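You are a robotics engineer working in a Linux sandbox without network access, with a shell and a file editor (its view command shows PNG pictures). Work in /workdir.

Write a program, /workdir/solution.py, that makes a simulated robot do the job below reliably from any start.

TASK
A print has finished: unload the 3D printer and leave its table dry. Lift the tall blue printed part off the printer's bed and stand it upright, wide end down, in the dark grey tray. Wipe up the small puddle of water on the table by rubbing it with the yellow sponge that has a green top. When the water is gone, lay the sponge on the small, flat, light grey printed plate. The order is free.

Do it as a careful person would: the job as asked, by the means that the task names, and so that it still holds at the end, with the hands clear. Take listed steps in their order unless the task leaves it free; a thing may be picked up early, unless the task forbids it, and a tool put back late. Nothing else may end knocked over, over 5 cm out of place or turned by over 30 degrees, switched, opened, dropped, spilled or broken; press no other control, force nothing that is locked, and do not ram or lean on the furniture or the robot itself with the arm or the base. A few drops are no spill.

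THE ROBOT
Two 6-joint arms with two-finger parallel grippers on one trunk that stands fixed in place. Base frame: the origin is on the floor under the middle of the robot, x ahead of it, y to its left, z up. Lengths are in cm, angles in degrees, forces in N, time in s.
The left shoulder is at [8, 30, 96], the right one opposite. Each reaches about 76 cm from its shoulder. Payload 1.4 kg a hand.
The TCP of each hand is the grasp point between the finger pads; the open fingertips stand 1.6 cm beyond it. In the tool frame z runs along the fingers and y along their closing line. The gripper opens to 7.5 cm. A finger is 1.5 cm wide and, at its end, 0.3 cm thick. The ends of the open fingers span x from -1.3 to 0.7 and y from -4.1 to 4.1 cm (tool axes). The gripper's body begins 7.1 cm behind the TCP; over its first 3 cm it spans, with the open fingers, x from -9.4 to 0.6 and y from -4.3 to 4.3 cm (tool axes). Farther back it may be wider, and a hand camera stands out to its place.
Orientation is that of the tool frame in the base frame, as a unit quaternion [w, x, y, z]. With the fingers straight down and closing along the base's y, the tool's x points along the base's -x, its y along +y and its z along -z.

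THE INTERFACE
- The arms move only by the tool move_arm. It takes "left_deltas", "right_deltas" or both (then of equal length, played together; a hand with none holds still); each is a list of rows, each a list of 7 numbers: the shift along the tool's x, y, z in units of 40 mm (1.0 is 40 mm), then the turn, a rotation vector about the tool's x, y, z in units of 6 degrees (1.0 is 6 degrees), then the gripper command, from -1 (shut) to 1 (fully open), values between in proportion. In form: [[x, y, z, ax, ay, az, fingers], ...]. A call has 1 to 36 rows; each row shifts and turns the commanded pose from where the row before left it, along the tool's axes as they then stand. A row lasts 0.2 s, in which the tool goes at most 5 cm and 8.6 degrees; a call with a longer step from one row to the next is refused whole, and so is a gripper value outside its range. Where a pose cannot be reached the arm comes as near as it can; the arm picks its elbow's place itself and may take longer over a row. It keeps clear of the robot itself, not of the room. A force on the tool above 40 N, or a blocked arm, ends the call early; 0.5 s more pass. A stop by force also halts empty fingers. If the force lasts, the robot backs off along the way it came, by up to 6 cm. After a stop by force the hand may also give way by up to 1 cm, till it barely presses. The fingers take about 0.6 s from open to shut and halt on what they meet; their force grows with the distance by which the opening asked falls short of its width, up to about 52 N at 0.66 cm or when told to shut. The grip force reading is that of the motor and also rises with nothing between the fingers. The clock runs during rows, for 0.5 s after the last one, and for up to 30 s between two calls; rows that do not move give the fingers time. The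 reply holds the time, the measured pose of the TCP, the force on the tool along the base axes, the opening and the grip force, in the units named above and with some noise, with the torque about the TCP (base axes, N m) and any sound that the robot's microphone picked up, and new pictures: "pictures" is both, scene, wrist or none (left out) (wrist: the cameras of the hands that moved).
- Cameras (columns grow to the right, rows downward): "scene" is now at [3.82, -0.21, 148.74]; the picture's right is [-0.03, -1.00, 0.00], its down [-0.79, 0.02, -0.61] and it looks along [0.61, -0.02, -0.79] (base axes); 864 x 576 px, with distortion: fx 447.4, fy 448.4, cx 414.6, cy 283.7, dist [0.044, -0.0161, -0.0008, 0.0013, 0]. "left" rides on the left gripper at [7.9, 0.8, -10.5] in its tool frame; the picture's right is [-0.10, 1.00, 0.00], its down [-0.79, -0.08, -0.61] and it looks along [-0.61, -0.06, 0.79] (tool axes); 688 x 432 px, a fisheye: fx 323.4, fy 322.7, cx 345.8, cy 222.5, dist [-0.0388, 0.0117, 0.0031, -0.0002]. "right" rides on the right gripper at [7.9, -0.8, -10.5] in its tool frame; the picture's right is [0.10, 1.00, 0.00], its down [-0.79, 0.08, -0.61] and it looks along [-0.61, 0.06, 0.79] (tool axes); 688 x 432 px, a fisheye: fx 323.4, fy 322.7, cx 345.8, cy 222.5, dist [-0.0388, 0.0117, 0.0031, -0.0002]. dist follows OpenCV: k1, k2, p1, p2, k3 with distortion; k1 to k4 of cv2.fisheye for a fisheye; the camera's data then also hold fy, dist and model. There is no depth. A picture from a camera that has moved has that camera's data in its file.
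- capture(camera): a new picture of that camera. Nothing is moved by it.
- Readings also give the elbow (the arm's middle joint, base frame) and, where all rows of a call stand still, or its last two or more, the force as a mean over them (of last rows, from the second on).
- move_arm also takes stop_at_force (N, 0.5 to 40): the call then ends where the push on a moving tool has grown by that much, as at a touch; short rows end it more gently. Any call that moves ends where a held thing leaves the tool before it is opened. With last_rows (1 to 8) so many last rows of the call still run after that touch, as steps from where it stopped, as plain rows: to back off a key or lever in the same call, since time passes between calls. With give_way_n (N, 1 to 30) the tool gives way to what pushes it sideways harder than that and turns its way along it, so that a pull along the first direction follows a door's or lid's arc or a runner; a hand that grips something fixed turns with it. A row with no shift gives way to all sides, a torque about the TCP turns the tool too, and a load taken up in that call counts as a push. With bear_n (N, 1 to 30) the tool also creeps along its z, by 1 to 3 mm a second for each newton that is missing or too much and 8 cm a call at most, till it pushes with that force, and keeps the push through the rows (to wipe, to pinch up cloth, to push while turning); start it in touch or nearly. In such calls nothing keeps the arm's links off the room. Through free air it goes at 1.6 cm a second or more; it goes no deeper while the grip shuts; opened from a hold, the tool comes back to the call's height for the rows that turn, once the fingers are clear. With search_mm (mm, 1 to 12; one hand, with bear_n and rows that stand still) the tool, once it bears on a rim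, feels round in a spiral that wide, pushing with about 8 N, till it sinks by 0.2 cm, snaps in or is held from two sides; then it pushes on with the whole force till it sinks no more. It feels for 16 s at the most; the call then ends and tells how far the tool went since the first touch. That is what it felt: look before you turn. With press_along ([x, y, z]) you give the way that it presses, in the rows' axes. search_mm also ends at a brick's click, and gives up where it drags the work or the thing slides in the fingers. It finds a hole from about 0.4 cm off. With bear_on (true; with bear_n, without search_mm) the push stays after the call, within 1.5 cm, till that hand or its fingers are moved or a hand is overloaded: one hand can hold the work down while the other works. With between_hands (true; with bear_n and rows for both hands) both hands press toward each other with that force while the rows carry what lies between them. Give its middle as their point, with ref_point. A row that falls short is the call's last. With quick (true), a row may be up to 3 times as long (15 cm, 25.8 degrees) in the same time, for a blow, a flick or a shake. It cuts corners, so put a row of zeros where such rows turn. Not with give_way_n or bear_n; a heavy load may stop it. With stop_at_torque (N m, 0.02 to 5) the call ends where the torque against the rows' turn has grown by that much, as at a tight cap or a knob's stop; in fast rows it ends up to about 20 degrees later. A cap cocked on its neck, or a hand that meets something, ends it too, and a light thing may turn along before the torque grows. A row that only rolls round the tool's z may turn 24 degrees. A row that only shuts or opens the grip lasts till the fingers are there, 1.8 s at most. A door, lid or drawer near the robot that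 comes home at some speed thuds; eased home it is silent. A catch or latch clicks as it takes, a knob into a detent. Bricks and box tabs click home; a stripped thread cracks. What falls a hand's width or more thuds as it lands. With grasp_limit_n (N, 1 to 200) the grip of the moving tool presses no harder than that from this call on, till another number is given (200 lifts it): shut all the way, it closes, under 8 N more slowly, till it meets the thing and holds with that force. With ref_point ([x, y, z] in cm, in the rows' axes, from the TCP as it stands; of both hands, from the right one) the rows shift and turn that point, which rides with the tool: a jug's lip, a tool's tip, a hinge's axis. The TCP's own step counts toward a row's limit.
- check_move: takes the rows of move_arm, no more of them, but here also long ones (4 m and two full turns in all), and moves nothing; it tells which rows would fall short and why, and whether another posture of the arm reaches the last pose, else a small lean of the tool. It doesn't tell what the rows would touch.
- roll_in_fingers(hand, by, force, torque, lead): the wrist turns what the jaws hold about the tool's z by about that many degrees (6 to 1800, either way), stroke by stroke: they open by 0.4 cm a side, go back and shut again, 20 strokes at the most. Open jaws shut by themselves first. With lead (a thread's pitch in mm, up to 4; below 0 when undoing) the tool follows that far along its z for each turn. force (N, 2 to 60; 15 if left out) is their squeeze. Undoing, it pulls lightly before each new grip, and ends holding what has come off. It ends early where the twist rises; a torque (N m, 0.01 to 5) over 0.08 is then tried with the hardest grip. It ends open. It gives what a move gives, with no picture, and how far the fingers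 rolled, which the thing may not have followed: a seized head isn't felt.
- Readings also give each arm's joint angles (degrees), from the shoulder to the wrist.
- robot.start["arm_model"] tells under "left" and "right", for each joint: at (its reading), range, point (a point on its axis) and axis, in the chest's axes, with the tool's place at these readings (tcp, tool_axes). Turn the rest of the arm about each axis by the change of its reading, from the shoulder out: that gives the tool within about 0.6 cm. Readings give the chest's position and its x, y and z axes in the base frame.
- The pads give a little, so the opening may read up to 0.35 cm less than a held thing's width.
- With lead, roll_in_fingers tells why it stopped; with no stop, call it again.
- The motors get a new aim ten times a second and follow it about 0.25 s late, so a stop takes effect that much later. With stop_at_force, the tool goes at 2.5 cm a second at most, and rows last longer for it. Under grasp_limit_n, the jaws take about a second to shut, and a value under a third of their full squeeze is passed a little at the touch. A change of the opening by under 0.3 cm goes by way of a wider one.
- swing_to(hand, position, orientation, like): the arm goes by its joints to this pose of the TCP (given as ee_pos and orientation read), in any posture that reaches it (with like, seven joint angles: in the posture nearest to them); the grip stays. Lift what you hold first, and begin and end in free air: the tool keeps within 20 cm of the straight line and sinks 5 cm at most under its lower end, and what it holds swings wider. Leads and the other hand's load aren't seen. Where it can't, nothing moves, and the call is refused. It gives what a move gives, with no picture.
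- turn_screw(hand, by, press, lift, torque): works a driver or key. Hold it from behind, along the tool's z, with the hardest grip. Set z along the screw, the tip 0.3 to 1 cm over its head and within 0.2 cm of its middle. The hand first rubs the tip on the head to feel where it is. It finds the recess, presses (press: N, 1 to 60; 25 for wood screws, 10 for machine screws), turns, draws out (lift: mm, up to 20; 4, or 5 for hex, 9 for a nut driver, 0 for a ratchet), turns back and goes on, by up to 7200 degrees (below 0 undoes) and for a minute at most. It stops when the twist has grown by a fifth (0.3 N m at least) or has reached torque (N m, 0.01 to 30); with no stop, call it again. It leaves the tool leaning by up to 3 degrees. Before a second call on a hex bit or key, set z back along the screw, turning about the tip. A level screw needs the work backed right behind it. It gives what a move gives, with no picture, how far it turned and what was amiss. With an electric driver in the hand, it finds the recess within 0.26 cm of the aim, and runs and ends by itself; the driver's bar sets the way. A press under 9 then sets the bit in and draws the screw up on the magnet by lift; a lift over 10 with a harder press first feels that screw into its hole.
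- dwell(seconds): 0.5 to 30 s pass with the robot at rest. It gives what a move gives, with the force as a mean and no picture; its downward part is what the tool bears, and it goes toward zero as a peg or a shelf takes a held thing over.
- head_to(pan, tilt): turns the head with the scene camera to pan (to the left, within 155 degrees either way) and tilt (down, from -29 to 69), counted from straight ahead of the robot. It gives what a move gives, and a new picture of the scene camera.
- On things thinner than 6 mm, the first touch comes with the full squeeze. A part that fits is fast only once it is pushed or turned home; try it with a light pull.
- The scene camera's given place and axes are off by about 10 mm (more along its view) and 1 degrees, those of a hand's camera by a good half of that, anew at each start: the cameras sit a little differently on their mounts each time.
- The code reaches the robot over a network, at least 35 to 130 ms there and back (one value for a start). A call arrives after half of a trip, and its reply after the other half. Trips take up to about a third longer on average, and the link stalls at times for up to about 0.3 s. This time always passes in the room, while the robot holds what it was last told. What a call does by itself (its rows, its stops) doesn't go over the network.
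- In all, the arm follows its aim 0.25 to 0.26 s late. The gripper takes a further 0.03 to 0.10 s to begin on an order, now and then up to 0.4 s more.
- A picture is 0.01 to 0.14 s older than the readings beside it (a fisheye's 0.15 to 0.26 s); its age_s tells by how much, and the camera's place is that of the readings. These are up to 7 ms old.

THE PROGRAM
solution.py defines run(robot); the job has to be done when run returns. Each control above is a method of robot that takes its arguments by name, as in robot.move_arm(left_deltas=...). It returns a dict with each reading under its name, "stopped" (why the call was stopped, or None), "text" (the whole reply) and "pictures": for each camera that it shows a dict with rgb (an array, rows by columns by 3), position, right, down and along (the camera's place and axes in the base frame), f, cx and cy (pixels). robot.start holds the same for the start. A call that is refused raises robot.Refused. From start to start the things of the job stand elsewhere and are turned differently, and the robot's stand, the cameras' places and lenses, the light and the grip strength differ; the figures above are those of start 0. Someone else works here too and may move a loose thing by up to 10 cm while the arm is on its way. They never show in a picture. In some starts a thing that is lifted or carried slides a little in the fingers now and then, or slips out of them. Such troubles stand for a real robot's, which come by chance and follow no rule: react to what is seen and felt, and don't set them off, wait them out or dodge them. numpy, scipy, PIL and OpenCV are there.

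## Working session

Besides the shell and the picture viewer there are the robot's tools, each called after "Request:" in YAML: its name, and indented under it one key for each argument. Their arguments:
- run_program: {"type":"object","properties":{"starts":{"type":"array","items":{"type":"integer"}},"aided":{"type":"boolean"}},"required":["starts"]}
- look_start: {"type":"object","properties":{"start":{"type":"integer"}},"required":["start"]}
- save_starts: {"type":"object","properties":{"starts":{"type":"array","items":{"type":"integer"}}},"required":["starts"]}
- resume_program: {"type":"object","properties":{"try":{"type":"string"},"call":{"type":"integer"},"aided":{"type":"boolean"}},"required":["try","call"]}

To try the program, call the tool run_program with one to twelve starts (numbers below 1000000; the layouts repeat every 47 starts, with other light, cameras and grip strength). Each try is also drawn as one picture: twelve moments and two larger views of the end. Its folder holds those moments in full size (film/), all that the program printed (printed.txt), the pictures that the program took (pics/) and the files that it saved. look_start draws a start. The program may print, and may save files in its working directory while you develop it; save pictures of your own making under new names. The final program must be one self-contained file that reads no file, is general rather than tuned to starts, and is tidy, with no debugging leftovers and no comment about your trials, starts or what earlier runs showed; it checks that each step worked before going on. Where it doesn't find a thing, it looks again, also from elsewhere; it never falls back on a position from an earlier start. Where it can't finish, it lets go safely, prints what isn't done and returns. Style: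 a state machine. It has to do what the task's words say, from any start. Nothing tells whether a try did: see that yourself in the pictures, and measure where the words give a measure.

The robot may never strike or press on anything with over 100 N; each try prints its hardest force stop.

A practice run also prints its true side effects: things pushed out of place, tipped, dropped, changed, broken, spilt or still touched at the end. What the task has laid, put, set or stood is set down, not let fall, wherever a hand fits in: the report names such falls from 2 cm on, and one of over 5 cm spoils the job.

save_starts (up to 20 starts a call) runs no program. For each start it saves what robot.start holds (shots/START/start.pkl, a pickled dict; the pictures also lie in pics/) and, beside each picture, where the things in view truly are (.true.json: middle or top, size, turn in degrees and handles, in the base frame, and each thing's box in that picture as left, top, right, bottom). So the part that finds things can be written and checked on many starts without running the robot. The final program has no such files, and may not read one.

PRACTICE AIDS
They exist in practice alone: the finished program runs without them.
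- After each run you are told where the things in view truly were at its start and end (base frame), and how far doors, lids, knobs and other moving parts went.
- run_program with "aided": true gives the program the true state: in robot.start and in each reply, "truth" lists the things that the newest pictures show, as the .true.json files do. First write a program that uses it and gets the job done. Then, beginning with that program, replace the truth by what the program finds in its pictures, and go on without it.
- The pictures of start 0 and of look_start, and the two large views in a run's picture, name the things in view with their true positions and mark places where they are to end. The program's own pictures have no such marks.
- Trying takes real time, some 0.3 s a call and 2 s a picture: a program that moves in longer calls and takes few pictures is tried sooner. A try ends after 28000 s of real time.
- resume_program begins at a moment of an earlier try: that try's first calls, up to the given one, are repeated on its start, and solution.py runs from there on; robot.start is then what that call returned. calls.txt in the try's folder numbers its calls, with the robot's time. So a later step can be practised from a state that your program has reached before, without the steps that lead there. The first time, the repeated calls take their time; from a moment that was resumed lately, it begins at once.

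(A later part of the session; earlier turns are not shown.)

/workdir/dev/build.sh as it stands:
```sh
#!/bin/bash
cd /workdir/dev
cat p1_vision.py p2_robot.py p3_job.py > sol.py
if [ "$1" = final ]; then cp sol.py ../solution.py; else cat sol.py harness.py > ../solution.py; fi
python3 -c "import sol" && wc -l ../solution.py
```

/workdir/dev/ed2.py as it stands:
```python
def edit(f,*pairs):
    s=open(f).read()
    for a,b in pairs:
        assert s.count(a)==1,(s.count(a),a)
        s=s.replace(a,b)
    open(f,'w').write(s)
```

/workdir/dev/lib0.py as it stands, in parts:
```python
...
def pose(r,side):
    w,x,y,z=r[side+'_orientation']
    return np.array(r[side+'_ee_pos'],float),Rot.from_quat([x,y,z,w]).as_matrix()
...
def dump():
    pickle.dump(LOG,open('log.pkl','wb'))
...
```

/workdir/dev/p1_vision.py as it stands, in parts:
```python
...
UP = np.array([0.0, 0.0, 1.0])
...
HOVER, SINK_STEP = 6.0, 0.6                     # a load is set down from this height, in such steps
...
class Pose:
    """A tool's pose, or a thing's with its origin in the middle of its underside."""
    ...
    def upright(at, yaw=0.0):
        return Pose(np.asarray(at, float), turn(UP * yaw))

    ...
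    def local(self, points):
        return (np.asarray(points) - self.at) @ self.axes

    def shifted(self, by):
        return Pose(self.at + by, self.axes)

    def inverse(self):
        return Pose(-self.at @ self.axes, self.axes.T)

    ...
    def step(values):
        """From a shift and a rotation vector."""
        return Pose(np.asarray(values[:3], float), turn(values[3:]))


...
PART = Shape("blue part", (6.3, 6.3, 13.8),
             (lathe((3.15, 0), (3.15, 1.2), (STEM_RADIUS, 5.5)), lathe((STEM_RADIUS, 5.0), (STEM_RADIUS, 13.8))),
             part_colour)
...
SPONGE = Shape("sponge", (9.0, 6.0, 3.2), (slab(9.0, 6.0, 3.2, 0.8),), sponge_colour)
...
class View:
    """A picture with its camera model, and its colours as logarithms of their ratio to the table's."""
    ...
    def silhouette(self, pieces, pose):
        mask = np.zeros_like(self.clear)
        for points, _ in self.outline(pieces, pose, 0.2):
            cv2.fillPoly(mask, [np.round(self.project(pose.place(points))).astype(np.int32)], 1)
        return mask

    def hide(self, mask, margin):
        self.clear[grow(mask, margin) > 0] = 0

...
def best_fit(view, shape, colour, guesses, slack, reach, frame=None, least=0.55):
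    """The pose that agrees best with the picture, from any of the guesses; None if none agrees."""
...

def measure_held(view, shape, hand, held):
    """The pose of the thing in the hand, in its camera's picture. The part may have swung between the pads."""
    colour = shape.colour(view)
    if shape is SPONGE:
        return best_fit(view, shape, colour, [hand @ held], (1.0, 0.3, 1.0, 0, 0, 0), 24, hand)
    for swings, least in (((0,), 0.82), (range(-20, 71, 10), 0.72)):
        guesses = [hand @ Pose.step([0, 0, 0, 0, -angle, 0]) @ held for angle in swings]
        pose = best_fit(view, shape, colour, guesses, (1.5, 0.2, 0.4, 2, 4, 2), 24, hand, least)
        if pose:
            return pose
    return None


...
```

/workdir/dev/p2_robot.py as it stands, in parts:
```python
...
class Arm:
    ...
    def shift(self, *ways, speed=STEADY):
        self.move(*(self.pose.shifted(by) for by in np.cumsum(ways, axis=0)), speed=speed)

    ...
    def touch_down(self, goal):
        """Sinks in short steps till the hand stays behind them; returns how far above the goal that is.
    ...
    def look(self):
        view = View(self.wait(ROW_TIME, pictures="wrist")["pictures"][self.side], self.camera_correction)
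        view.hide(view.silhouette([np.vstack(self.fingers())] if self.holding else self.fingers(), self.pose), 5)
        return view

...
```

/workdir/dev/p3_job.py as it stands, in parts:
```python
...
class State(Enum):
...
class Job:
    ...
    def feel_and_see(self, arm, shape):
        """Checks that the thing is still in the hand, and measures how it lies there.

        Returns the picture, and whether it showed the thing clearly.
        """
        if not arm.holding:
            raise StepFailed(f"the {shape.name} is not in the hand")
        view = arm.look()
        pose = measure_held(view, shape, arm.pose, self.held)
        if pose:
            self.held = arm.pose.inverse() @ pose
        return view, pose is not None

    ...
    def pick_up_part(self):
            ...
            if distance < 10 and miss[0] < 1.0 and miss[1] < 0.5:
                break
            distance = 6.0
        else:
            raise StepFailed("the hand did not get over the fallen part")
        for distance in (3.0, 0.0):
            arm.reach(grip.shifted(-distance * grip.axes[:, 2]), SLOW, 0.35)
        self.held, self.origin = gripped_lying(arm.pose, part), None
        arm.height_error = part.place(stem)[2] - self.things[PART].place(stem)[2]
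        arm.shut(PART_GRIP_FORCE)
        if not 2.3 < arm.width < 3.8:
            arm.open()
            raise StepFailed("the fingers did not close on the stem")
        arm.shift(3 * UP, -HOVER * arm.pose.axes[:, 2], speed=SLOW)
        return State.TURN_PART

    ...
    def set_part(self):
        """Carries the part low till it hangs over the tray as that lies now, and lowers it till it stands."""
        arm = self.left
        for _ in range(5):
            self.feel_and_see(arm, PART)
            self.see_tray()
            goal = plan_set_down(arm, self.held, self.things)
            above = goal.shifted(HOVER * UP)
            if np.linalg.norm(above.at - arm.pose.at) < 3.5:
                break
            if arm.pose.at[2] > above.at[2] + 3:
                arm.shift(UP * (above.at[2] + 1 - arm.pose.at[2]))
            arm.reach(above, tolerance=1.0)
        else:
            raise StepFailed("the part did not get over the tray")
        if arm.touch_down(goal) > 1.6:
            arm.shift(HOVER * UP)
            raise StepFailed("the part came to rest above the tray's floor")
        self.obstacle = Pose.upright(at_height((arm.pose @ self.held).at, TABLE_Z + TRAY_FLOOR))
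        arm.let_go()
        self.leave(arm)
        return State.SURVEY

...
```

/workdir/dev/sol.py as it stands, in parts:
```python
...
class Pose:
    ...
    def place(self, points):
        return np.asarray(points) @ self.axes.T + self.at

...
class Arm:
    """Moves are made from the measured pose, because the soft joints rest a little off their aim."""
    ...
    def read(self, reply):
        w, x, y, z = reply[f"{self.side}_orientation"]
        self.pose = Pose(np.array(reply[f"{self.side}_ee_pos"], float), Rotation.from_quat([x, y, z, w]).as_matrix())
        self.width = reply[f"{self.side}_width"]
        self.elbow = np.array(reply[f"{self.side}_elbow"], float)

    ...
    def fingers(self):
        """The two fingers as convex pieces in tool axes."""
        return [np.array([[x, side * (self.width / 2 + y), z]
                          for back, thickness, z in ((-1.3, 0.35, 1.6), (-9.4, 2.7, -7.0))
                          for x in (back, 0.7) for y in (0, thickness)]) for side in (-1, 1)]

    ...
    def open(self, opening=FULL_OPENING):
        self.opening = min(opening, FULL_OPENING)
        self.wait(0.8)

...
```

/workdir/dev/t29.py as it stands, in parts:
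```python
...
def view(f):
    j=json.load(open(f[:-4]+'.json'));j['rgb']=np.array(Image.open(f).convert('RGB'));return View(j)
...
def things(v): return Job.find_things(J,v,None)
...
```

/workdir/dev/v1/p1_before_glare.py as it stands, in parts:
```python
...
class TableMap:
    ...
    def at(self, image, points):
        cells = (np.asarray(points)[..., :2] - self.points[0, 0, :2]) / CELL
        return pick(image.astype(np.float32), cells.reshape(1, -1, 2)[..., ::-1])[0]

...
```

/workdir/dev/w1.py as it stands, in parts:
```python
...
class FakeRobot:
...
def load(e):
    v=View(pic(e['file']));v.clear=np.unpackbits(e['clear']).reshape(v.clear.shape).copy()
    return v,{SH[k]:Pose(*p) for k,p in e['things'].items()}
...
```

```bash
cd /workdir/dev; ls ../runs/058_start3/pics | grep left.png | tr '\n' ' '; cat m2.py; python3 m2.py 058_start3 054_left 057_left 059_left 029_left 031_left 033_left
```

```text
000_left.png 003_left.png 006_left.png 020_left.png 022_left.png 025_left.png 029_left.png 034_left.png 038_left.png 061_left.png 065_left.png 067_left.png 070_left.png 074_left.png 076_left.png 077_left.png 084_left.png 101_left.png 114_left.png 127_left.png 148_left.png 152_left.png 177_left.png 189_left.png 193_left.png 200_left.png 201_left.png import sys,cv2,numpy as np,glob
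d=glob.glob(f'/workdir/runs/{sys.argv[1]}*')[0];ims=[]
for n in sys.argv[2:]:
    f=glob.glob(f'{d}/pics/{n}*.png')[0];im=cv2.imread(f)
    im=cv2.resize(im,(544,342),interpolation=cv2.INTER_AREA);cv2.putText(im,f.split('/')[-1],(5,334),0,.5,(0,255,255));ims.append(im)
while len(ims)%3: ims.append(ims[0]*0)
cv2.imwrite('/workdir/dev/z.jpg',np.vstack([np.hstack(ims[i:i+3]) for i in range(0,len(ims),3)]))Traceback (most recent call last):
  File "/workdir/dev/m2.py", line 4, in <module>
    f=glob.glob(f'{d}/pics/{n}*.png')[0];im=cv2.imread(f)
      ~~~~~~~~~~~~~~~~~~~~~~~~~~~~~~~^^^
IndexError: list index out of range
```

```bash
cd /workdir/dev; sed -n '/INJECT/,$p' ../runs/058_start3/trace.txt | cut -c1-175 | sed -n '211,262p'
```

```text
    plan h11.7 hd+102 rho+83 roll-10 lee3.7 dir110
    water (array([ 58.02, -20.51,  90.  ]), 24.25) ['the blue part does not stand in the tray', 'the table is still wet', 'the sponge does not lie on the plate'] headcorr [ 0.
[[48.4, 20.1, 92.4] tilt 97]
== PICK_UP_PART
    plan h11.7 hd+102 rho+83 roll-10 lee3.7 dir110
  #158 t=261.7 l n=9 d=25.2 at=[ 34.21  33.41 103.32] hd=1 lean=39.9 w=7.46 F=[-0.6, 1.4, 2.3]  
  #159 t=263.3 l n=4 d=0.0 at=[ 34.23  33.44 103.32] hd=1 lean=39.9 w=5.76 F=[1.5, 0.9, 2.3]  
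  #160 t=267.0 l n=15 d=11.9 at=[ 45.33  26.69 103.92] hd=-266 lean=-11.3 w=5.76 F=[-2.8, -1.4, -1.2]  
  #161 t=267.8 l n=1 d=0.0 at=[ 45.33  26.69 103.92] hd=-266 lean=-11.3 w=5.76 F=[-4.5, -1.9, -2.7] PIC 
    part [48.4, 20.1, 92.4] -177.0 97 gf 0.1
    fit blue part hand: mid [48.82 20.25 91.98] yaw -60 tilt [-95.6 -36.5] agr 0.95/1.00 truth [48.4, 20.1, 92.4] -177.0 97
  #162 t=270.5 l n=9 d=6.5 at=[46.02 26.09 98.  ] hd=-265 lean=-12.0 w=5.76 F=[-2.3, -0.4, 0.7]  
  #163 t=271.3 l n=1 d=0.5 at=[46.04 25.87 97.37] hd=-265 lean=-12.0 w=5.76 F=[1.7, 1.1, 2.2]  
  #164 t=272.1 l n=1 d=0.0 at=[46.04 25.88 97.36] hd=-265 lean=-12.0 w=5.76 F=[0.0, 0.7, 1.3] PIC 
    part [48.4, 20.1, 92.4] -177.0 97 gf 0.0
    fit blue part hand: mid [48.86 19.98 92.11] yaw -60 tilt [-96.2 -35.4] agr 0.95/1.00 truth [48.4, 20.1, 92.4] -177.0 97
  #165 t=273.8 l n=4 d=2.8 at=[46.7  24.93 94.89] hd=-266 lean=-12.2 w=5.76 F=[3.6, 1.2, 2.6]  
  #166 t=275.2 l n=4 d=3.1 at=[47.13 24.33 92.05] hd=-265 lean=-12.4 w=5.76 F=[-2.1, 0.2, 4.3]  
  #167 t=277.7 l n=8 d=0.0 at=[47.15 24.23 91.88] hd=-265 lean=-12.4 w=3.07 F=[-3.2, 0.3, -0.4]  
  #168 t=280.7 l n=12 d=8.9 at=[46.03 25.35 99.07] hd=-265 lean=-11.8 w=3.07 F=[-3.1, -0.5, -3.7]  
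    held at [11.44 -0.    1.41] lean 87.8
== TURN_PART
  #169 t=287.8 l n=32 d=8.9 at=[ 50.24  25.96 108.91] hd=-5 lean=80.9 w=3.07 F=[4.5, -0.5, 1.9]  
  #170 t=288.6 l n=1 d=0.0 at=[ 50.23  25.93 108.9 ] hd=-5 lean=80.8 w=3.07 F=[2.9, -0.3, 1.3] PIC 
    part [50.1, 26.1, 103.9] 161.0 5 gf 49.4
    fit blue part hand: mid [ 50.2   25.95 103.53] yaw -5 tilt [1.  4.8] agr 0.95/0.69 truth [50.1, 26.1, 103.9] 161.0 5
    held at [12.18  0.09  1.35] lean 85.7
== SET_PART
  #171 t=289.5 l n=1 d=0.0 at=[ 50.23  25.93 108.9 ] hd=-5 lean=80.8 w=3.07 F=[2.4, -0.3, 0.3] PIC 
    fit blue part hand: mid [ 50.25  25.95 103.57] yaw -5 tilt [0.7 3. ] agr 0.95/0.69 truth [50.0, 26.1, 103.9] 161.0 5
  #172 t=290.8 head_to {'pan': 0, 'tilt': 47}
    fit foot of the blue part head: mid [50.28 26.06 98.02] yaw -5 tilt [0.7 3. ] agr 0.90/0.59 truth [50.0, 26.2, 103.9] 161.0 5
    fit tray head: mid [66.14  1.77 91.4 ] yaw 103 tilt [-0.  0.] agr 0.88/1.00 truth [65.2, 1.8, 91.4] 103.0 0
  #173 t=295.1 l n=17 d=29.2 at=[ 64.4    5.16 109.22] hd=-22 lean=79.1 w=0.0 F=[6.5, -3.1, 1.9]  stopped in row 17 (left hand): the held thing left the tool; the commanded po
SET_PART failed: the left arm stopped: stopped in row 17 (left hand): the held thing left the tool; the commanded pose is now the measured one
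== RECOVER
  #174 t=296.9 l n=6 d=0.0 at=[ 64.4    5.16 109.2 ] hd=-23 lean=79.2 w=0.0 F=[3.5, -1.3, 0.1]  
  #175 t=298.8 r n=6 d=0.0 at=[ 21.42 -55.97 103.06] hd=-59 lean=19.9 w=7.49 F=[0.7, -0.5, 0.1]  
  #176 t=300.6 l n=4 d=0.0 at=[ 64.38   5.15 109.2 ] hd=-22 lean=79.1 w=7.46 F=[2.0, -1.3, 0.1]  
  #177 t=302.6 l n=7 d=11.0 at=[ 54.17   9.38 109.27] hd=-22 lean=79.0 w=7.46 F=[6.2, -2.1, 2.0]  
  #178 t=305.3 l n=10 d=31.1 at=[ 33.9   32.87 103.22] hd=0 lean=40.5 w=7.46 F=[2.9, -0.7, 1.9]  
== SURVEY
  #179 t=307.7 l n=9 d=25.3 at=[ 21.24  55.78 102.78] hd=60 lean=20.2 w=7.46 F=[-2.1, -3.1, -2.9]  
  #180 t=308.8 head_to {'pan': 0, 'tilt': 47}
    fit blue part head: NONE of 3 truth [70.0, 4.0, 94.3] -16.0 84
    fit blue part head: NONE of 30 truth [70.0, 4.0, 94.3] -16.0 84
    fit sponge head: mid [ 57.65 -44.87  91.6 ] yaw -177 tilt [-0. -0.] agr 0.91/1.00 truth [56.8, -45.2, 91.6]  
    fit tray head: mid [66.13  1.83 91.4 ] yaw 103 tilt [-0.  0.] agr 0.81/1.00 truth [65.2, 1.8, 91.4] 103.0 0
    fit plate head: mid [51.59 -5.22 90.7 ] yaw 94 tilt [0. 0.] agr 0.93/1.00 truth [51.0, -5.2, 90.7] -86.0 0
  #181 t=312.5 head_to {'pan': -22, 'tilt': 52}
    fit blue part head: NONE of 2 truth [70.0, 4.0, 94.3] -16.0 84
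    fit blue part head: mid [72.04  3.38 92.42] yaw -142 tilt [-59.6  76.8] agr 0.78/1.00 truth [70.0, 4.0, 94.3] -16.0 84
```

```bash
cd /workdir/dev; python3 m2.py 058_start3 070_left 074_left 076_left 029_left 034_left 038_left 200_left 201_left 084_left
```

```text
(no output)
```

View /workdir/dev/z.jpg

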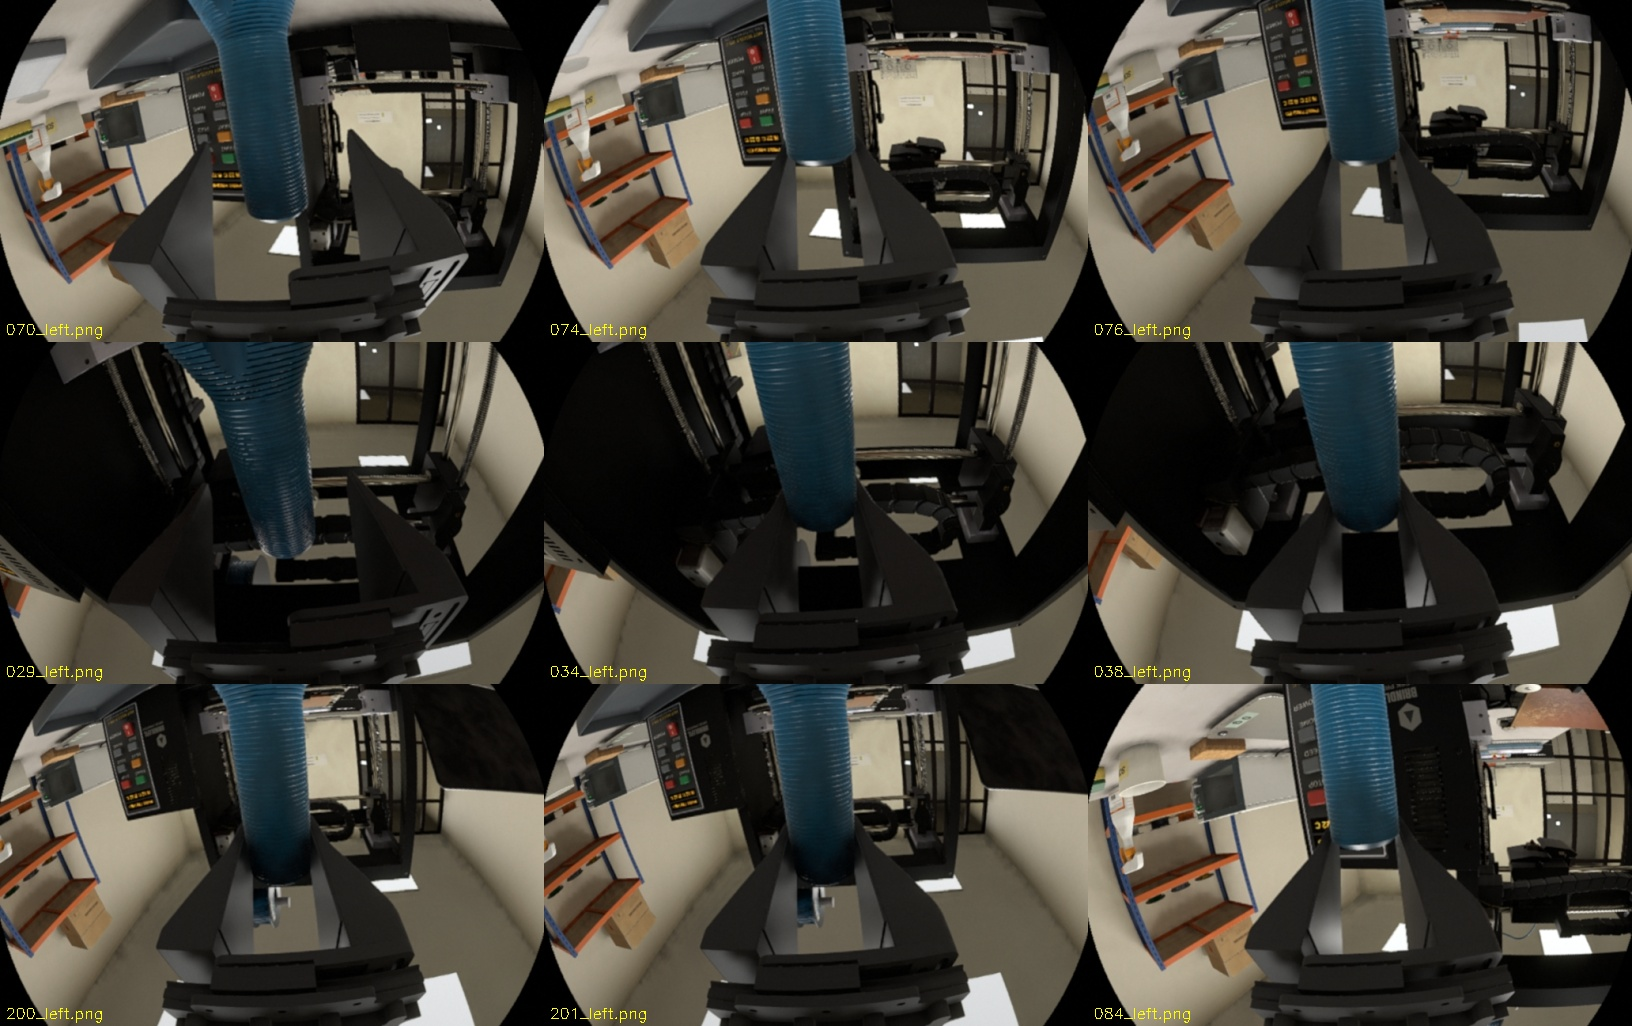

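```bash
cd /workdir/dev; cat > h3.py <<'EOF'
"""collect in-hand pictures of the part with truth"""
from w1 import *
import re
def one(d):
    try: L=pickle.load(open(d+'/log.pkl','rb'))
    except Exception: return []
    try: tr=open(d+'/trace.txt').read()
    except Exception: return []
    m=re.search(r'corr \[array\(\[(.*?)\]\)',tr)
    if not m: return []
    corr=[float(x) for x in m.group(1).split(',')]
    out=[];z0=None
    for i,(st,q) in enumerate(L):
        if not isinstance(q,dict) or 'left' not in (q.get('pictures') or {}) or st=='start': continue
        t=[t for t in q.get('truth') or [] if t['name']=='blue printed part']
        fits=[f for f in q.get('fits',[]) if f[0]=='blue part' and f[1]]
        if not fits: continue
        if st=='GRASP_PART' and fits[-1][2] is not None and t:
            z0=fits[-1][2][0][2]+6.9-t[0]['centre'][2]
        if st in('LIFT_PART','SET_PART') and 2.3<q['left_width']<3.8:
            f=fits[0]
            if len(f)<6: continue
            out.append(dict(run=os.path.basename(d),i=i,st=st,q={k:v for k,v in q.items() if k.startswith('left')},pic=q['pictures']['left'],corr=corr,guess=f[5][0],truth=t[0] if t else None,z0=z0))
    return out
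if __name__=='__main__':
    ds=[d for d in sorted(glob.glob('/workdir/runs/*')) if os.path.exists(d+'/log.pkl') and int(os.path.basename(d)[:3])>=25]
    with Pool() as P: r=sum(P.map(one,ds),[])
    pickle.dump(r,open('h3.pkl','wb'));print(len(ds),len(r),sum(e['truth'] is not None for e in r))
EOF
time python3 h3.py
```

```text
62 216 200
real	0m5.730s
user	0m1.658s
sys	0m1.577s
```

```bash
cd /workdir/dev; cat > h4.py <<'EOF'
from w1 import *
np.set_printoptions(precision=2,suppress=True,linewidth=200)
S=[e for e in pickle.load(open('h3.pkl','rb')) if e['truth'] and e['z0'] is not None]
def view_of(e,dark):
    arm=Arm(FakeRobot(e['q']),'left');arm.opening=0
    p=dict(e['pic']);p['rgb']=cv2.imdecode(p['rgb'],1)
    v=View(p,Pose(np.array(e['corr']),np.eye(3)))
    gap=v.silhouette([np.vstack(arm.fingers())],arm.pose)
    if dark is None: v.hide(gap,5)
    else:
        v.hide(v.silhouette(arm.fingers(),arm.pose),5)
        v.hide(gap&(v.rgb.max(axis=2)<dark),2)
    return v,arm
def one(e):
    out=[]
    for dark,slides in ((None,(0,)),(25,(0,)),(25,(0,1.2,2.4)),(40,(0,1.2,2.4))):
        v,arm=view_of(e,dark)
        g=Pose(*e['guess']);col=PART.colour(v)
        p=best_fit(v,PART,col,[g.shifted(-s*g.axes[:,2]) for s in slides],(1.5,0.2,0.4,2,4,2),24,arm.pose,0.72)
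        out.append(np.nan if p is None else p.local(arm.pose.at)[2])
    t=e['truth']
    true=(arm.pose.at[2]-e['z0']-t['centre'][2])+6.9
    return e['run'],e['i'],true,np.array(out),t.get('tilt')
if __name__=='__main__':
    with Pool() as P: R=P.map(one,S)
    E=np.array([r[3]-r[2] for r in R]);print(len(R),np.nanmean(E,0),np.nanstd(E,0),np.isnan(E).sum(0))
    for r,e in zip(R,E):
        if r[2]>12.3 or np.nanmax(np.abs(e))>0.8 or np.isnan(e).any(): print(r[0],r[1],'%.1f'%r[2],e,r[4])
EOF
time python3 h4.py
```

```text
200 [-0.2  -0.19 -0.08 -0.07] [0.36 0.37 0.19 0.26] [0 0 0 0]
033_start21 23 13.6 [-0.25 -0.28 -0.28 -0.25] 1
033_start3 27 13.5 [-0.18 -0.18 -0.18 -0.18] 1
033_start40 25 13.0 [-0.21  0.    0.    0.  ] 2
033_start40 27 13.0 [-0.02 -0.23  0.24  0.24] 5
033_start8 22 13.1 [-0.09 -0.09 -0.09 -0.09] 2
033_start8 24 13.0 [-0.1  -0.1  -0.07  2.36] 5
037_start3 33 13.8 [-1.64 -1.64 -0.68 -0.68] 2
037_start3 36 13.7 [-0.71 -0.76 -0.46 -0.46] 5
037_start40 86 13.6 [-0.41 -0.41  0.09 -0.29] 3
057_start18 27 13.7 [-1.33 -1.3   0.39 -0.32] 1
058_start3 27 14.1 [-1.66 -1.66 -0.61 -0.61] 2
058_start3 30 14.2 [-1.5  -1.5   0.26  0.26] 4
058_start3 57 14.5 [-1.98 -1.98  0.11  0.12] 2
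058_start3 59 14.4 [-1.72 -1.69  0.08  0.25] 6
058_start3 60 14.4 [-1.57 -1.64  0.21  0.22] 6
058_start3 66 14.4 [-1.29 -1.29  0.23  0.23] 6
058_start3 81 14.5 [-1.31 -1.45  0.23  0.23] 6
058_start3 93 14.5 [-1.22 -1.25  0.2   0.2 ] 7
058_start3 105 14.5 [-1.29 -1.29  0.25  0.25] 7
058_start41 69 14.5 [-0.51 -0.56 -0.08 -0.09] 0
real	1m8.774s
user	2m10.419s
sys	0m1.780s
```

```bash
cd /workdir/dev; sed -i 's/for dark,slides in (.*):$/for dark,slides in ((None,(0,1.2,2.4)),(None,(0,1,2,3)),(15,(0,1,2,3)),(25,(0,1,2,3)),(25,(0,1.5,3))):/' h4.py; time python3 h4.py
```

```text
200 [-0.1  -0.1  -0.04 -0.06 -0.07] [0.46 0.35 0.2  0.2  0.2 ] [0 0 0 0 0]
033_start21 23 13.6 [-0.25 -0.25 -0.29 -0.28 -0.28] 1
033_start3 27 13.5 [ 1.93 -0.23 -0.23 -0.23 -0.18] 1
033_start40 25 13.0 [ 2.68 -0.01 -0.01  0.    0.  ] 2
033_start40 27 13.0 [ 2.23  2.73 -0.07  0.16 -0.23] 5
033_start8 22 13.1 [ 2.49  2.15 -0.12 -0.09 -0.09] 2
033_start8 24 13.0 [-0.07 -0.06 -0.01 -0.08 -0.07] 5
037_start3 33 13.8 [-0.68 -0.58 -0.59  0.46  0.46] 2
037_start3 36 13.7 [-0.46  0.09  0.08  0.08 -0.46] 5
037_start40 86 13.6 [-0.29 -0.24  0.09  0.09  0.09] 3
057_start18 27 13.7 [-0.32 -0.32  0.19  0.44  0.44] 1
058_start3 27 14.1 [-0.61 -0.13 -0.13 -0.13 -0.13] 2
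058_start3 30 14.2 [ 0.26 -0.13  0.11  0.86  0.86] 4
058_start3 57 14.5 [-1.36 -0.36  0.11  0.11  0.11] 2
058_start3 59 14.4 [-1.66 -1.48  0.22  0.22  0.22] 6
058_start3 60 14.4 [-1.57 -1.35  0.19  0.22  0.25] 6
058_start3 66 14.4 [-1.28 -1.29  0.23  0.23  0.23] 6
058_start3 81 14.5 [-1.31 -0.17  0.23  0.23  0.23] 6
058_start3 93 14.5 [-1.22 -0.31  0.2   0.2   0.19] 7
058_start3 105 14.5 [-1.29 -0.24  0.24  0.24  0.25] 7
058_start41 69 14.5 [-0.56 -0.59 -0.08 -0.08 -0.08] 0
real	2m9.468s
user	4m9.882s
sys	0m1.949s
```

```bash
cd /workdir/runs; grep -l "came to rest above" */printed.txt; echo; cat 0[3-5]*/printed.txt | grep -o "[A-Z_]* failed: .*" | cut -c1-110 | sort | uniq -c | sort -rn | head -30; echo; cat 0[3-5]*/trace.txt | grep -B0 "touch .* above expected" | awk '{print $2}' | sort -n | awk '{a[NR]=$1} END{print NR; for(i=NR-14;i<=NR;i++) printf "%s ",a[i]; print ""}'
```

```text
008_start6/printed.txt
008_start8/printed.txt
016_start4/printed.txt
058_start3/printed.txt

     35 PICK_UP_PART failed: the fallen part lies where the hand cannot get at it
     20 SET_PART failed: injected
     17 CHECK_WATER failed: the right arm stopped: stopped in row 2 (right hand): the force on the tool passed its lim
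      5 RECOVER failed: the right arm stopped: stopped in row 4 (right hand): the force on the tool passed its limit a
      5 PUT_DOWN failed: the right arm stopped: stopped in row 2 (right hand): the force on the tool passed its limit 
      5 LAY_SPONGE failed: the plate is not in sight
      3 SET_PART failed: the part came to rest above the tray's floor
      2 SET_PART failed: the left arm stopped: stopped in row 4 (left hand): the held thing left the tool; the command
      2 RECOVER failed: the right arm stopped: stopped in row 3 (right hand): the force on the tool passed its limit a
      2 LAY_SPONGE failed: the hand camera does not show the plate where the head has seen it
      1 WIPE failed: the right arm stopped: stopped in row 2 (right hand): the force on the tool passed its limit at 4
      1 SET_PART failed: the left arm stopped: stopped in row 17 (left hand): the held thing left the tool; the comman
      1 RECOVER failed: the left arm stopped: stopped in row 2 (right hand): the force on the tool passed its limit at
      1 PUT_DOWN failed: the right arm stopped: stopped in row 3 (right hand): the force on the tool passed its limit 
      1 LIFT_PART failed: the left arm stopped: stopped in row 7 (left hand): the held thing left the tool; the comman
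      1 CHECK_WATER failed: the right arm stopped: stopped in row 1 (right hand): the force on the tool passed its lim

229
0.39 0.40 0.44 0.46 0.53 0.55 0.55 0.60 0.64 0.87 1.52 1.80 1.86 1.86 1.89 
```

```bash
cd /workdir/dev; python3 - <<'EOF'
from ed2 import edit
edit('p1_vision.py',
('''def measure_held(view, shape, hand, held):
    """The pose of the thing in the hand, in its camera's picture. The part may have swung between the pads."""
    colour = shape.colour(view)
    if shape is SPONGE:
        return best_fit(view, shape, colour, [hand @ held], (1.0, 0.3, 1.0, 0, 0, 0), 24, hand)
    for swings, least in (((0,), 0.82), (range(-20, 71, 10), 0.72)):
        guesses = [hand @ Pose.step([0, 0, 0, 0, -angle, 0]) @ held for angle in swings]
        pose = best_fit(view, shape, colour, guesses, (1.5, 0.2, 0.4, 2, 4, 2), 24, hand, least)
''','''def measure_held(view, shape, hand, held, gap):
    """The pose of the thing in the hand, in its camera's picture. The part may have slid or swung between the pads.

    In the gap between the fingers the sponge is out of shape, and the part's end can be lost in their shadow.
    """
    colour = shape.colour(view)
    if shape is SPONGE:
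        view.hide(gap, 5)
        return best_fit(view, shape, colour, [hand @ held], (1.0, 0.3, 1.0, 0, 0, 0), 24, hand)
    view.hide(gap & (view.tone.max(axis=2) < -2.2), 2)
    slid = [hand @ held @ Pose.upright(-way * UP) for way in range(4)]
    swung = [hand @ Pose.step([0, 0, 0, 0, -angle, 0]) @ held for angle in range(-20, 71, 10)]
    for guesses, least in ((slid, 0.82), (swung, 0.72)):
        pose = best_fit(view, shape, colour, guesses, (1.5, 0.2, 0.4, 2, 4, 2), 24, hand, least)
'''))
edit('p2_robot.py',
("        view.hide(view.silhouette([np.vstack(self.fingers())] if self.holding else self.fingers(), self.pose), 5)",
 "        view.hide(view.silhouette(self.fingers(), self.pose), 5)"))
edit('p3_job.py',
("        pose = measure_held(view, shape, arm.pose, self.held)",
 "        pose = measure_held(view, shape, arm.pose, self.held, view.silhouette([np.vstack(arm.fingers())], arm.pose))"),
("""        if arm.touch_down(goal) > 1.6:
            arm.shift(HOVER * UP)
""","""        if arm.touch_down(goal) > 1.6 and self.visits[State.SET_PART] == 1:     # the tray may have been moved
            arm.shift(HOVER * UP)
"""))
EOF
./build.sh; cp final_v5.py ../solution.py
cat > h5.py <<'EOF'
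from w1 import *
np.set_printoptions(precision=2,suppress=True,linewidth=200)
S=pickle.load(open('h3.pkl','rb'))
def one(e):
    arm=Arm(FakeRobot(e['q']),'left');arm.opening=0
    p=dict(e['pic']);p['rgb']=cv2.imdecode(p['rgb'],1)
    v=View(p,Pose(np.array(e['corr']),np.eye(3)))
    v.hide(v.silhouette(arm.fingers(),arm.pose),5)
    g=Pose(*e['guess'])
    p=measure_held(v,PART,arm.pose,arm.pose.inverse()@g,v.silhouette([np.vstack(arm.fingers())],arm.pose))
    t=e['truth']
    true=(arm.pose.at[2]-e['z0']-t['centre'][2])+6.9 if t and e['z0'] is not None else np.nan
    return e['run'],e['i'],true,np.nan if p is None else p.local(arm.pose.at)[2],v.white.max(), np.nan if p is None or not t else p.tilt-t.get('tilt',0)
if __name__=='__main__':
    with Pool() as P: R=P.map(one,S)
    E=np.array([r[3]-r[2] for r in R]);print(len(R),np.nanmean(E,0),np.nanstd(E,0),np.isnan([r[3] for r in R]).sum(0),np.percentile([r[4] for r in R],[0,10,50,90,100]),np.nanstd([r[5] for r in R]))
    for r,e in zip(R,E):
        if r[2]>12.3 or abs(e)>0.5 or not r[3]<12.3: print(r[0],r[1],'%.1f %.1f'%r[2:4])
EOF
time python3 h5.py
```

```text
1765 ../solution.py
216 -0.016025704576234832 0.19288809967795725 0 [ 94.97 109.17 145.15 179.75 254.82] 3.019170214493205
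031_start54 31 12.3 12.4
031_start774174 37 10.9 11.5
032_start774174 35 11.4 12.1
033_start21 23 13.6 13.3
033_start3 27 13.5 13.3
033_start40 25 13.0 13.0
033_start40 27 13.0 13.1
033_start8 22 13.1 13.0
033_start8 24 13.0 13.1
037_start3 33 13.8 13.7
037_start3 36 13.7 14.0
037_start40 86 13.6 13.7
057_start18 27 13.7 13.4
057_start4 38 11.2 10.7
058_start3 27 14.1 14.1
058_start3 30 14.2 14.4
058_start3 57 14.5 14.6
058_start3 59 14.4 14.7
058_start3 60 14.4 14.6
058_start3 66 14.4 14.7
058_start3 81 14.5 14.7
058_start3 93 14.5 14.7
058_start3 105 14.5 14.7
058_start33 78 12.2 12.4
058_start41 69 14.5 14.4
real	0m36.046s
user	1m8.055s
sys	0m1.030s
```

```bash
cd /workdir/dev; python3 - <<'EOF'
from ed2 import edit
edit('p3_job.py',
("        arm.height_error = part.place(stem)[2] - self.things[PART].place(stem)[2]\n",
 "        arm.height_error = np.clip(part.place(stem)[2] - self.things[PART].place(stem)[2], -1.0, 1.0)\n"))
EOF
./build.sh; awk 'length>120' sol.py
```

```text
1765 ../solution.py
```

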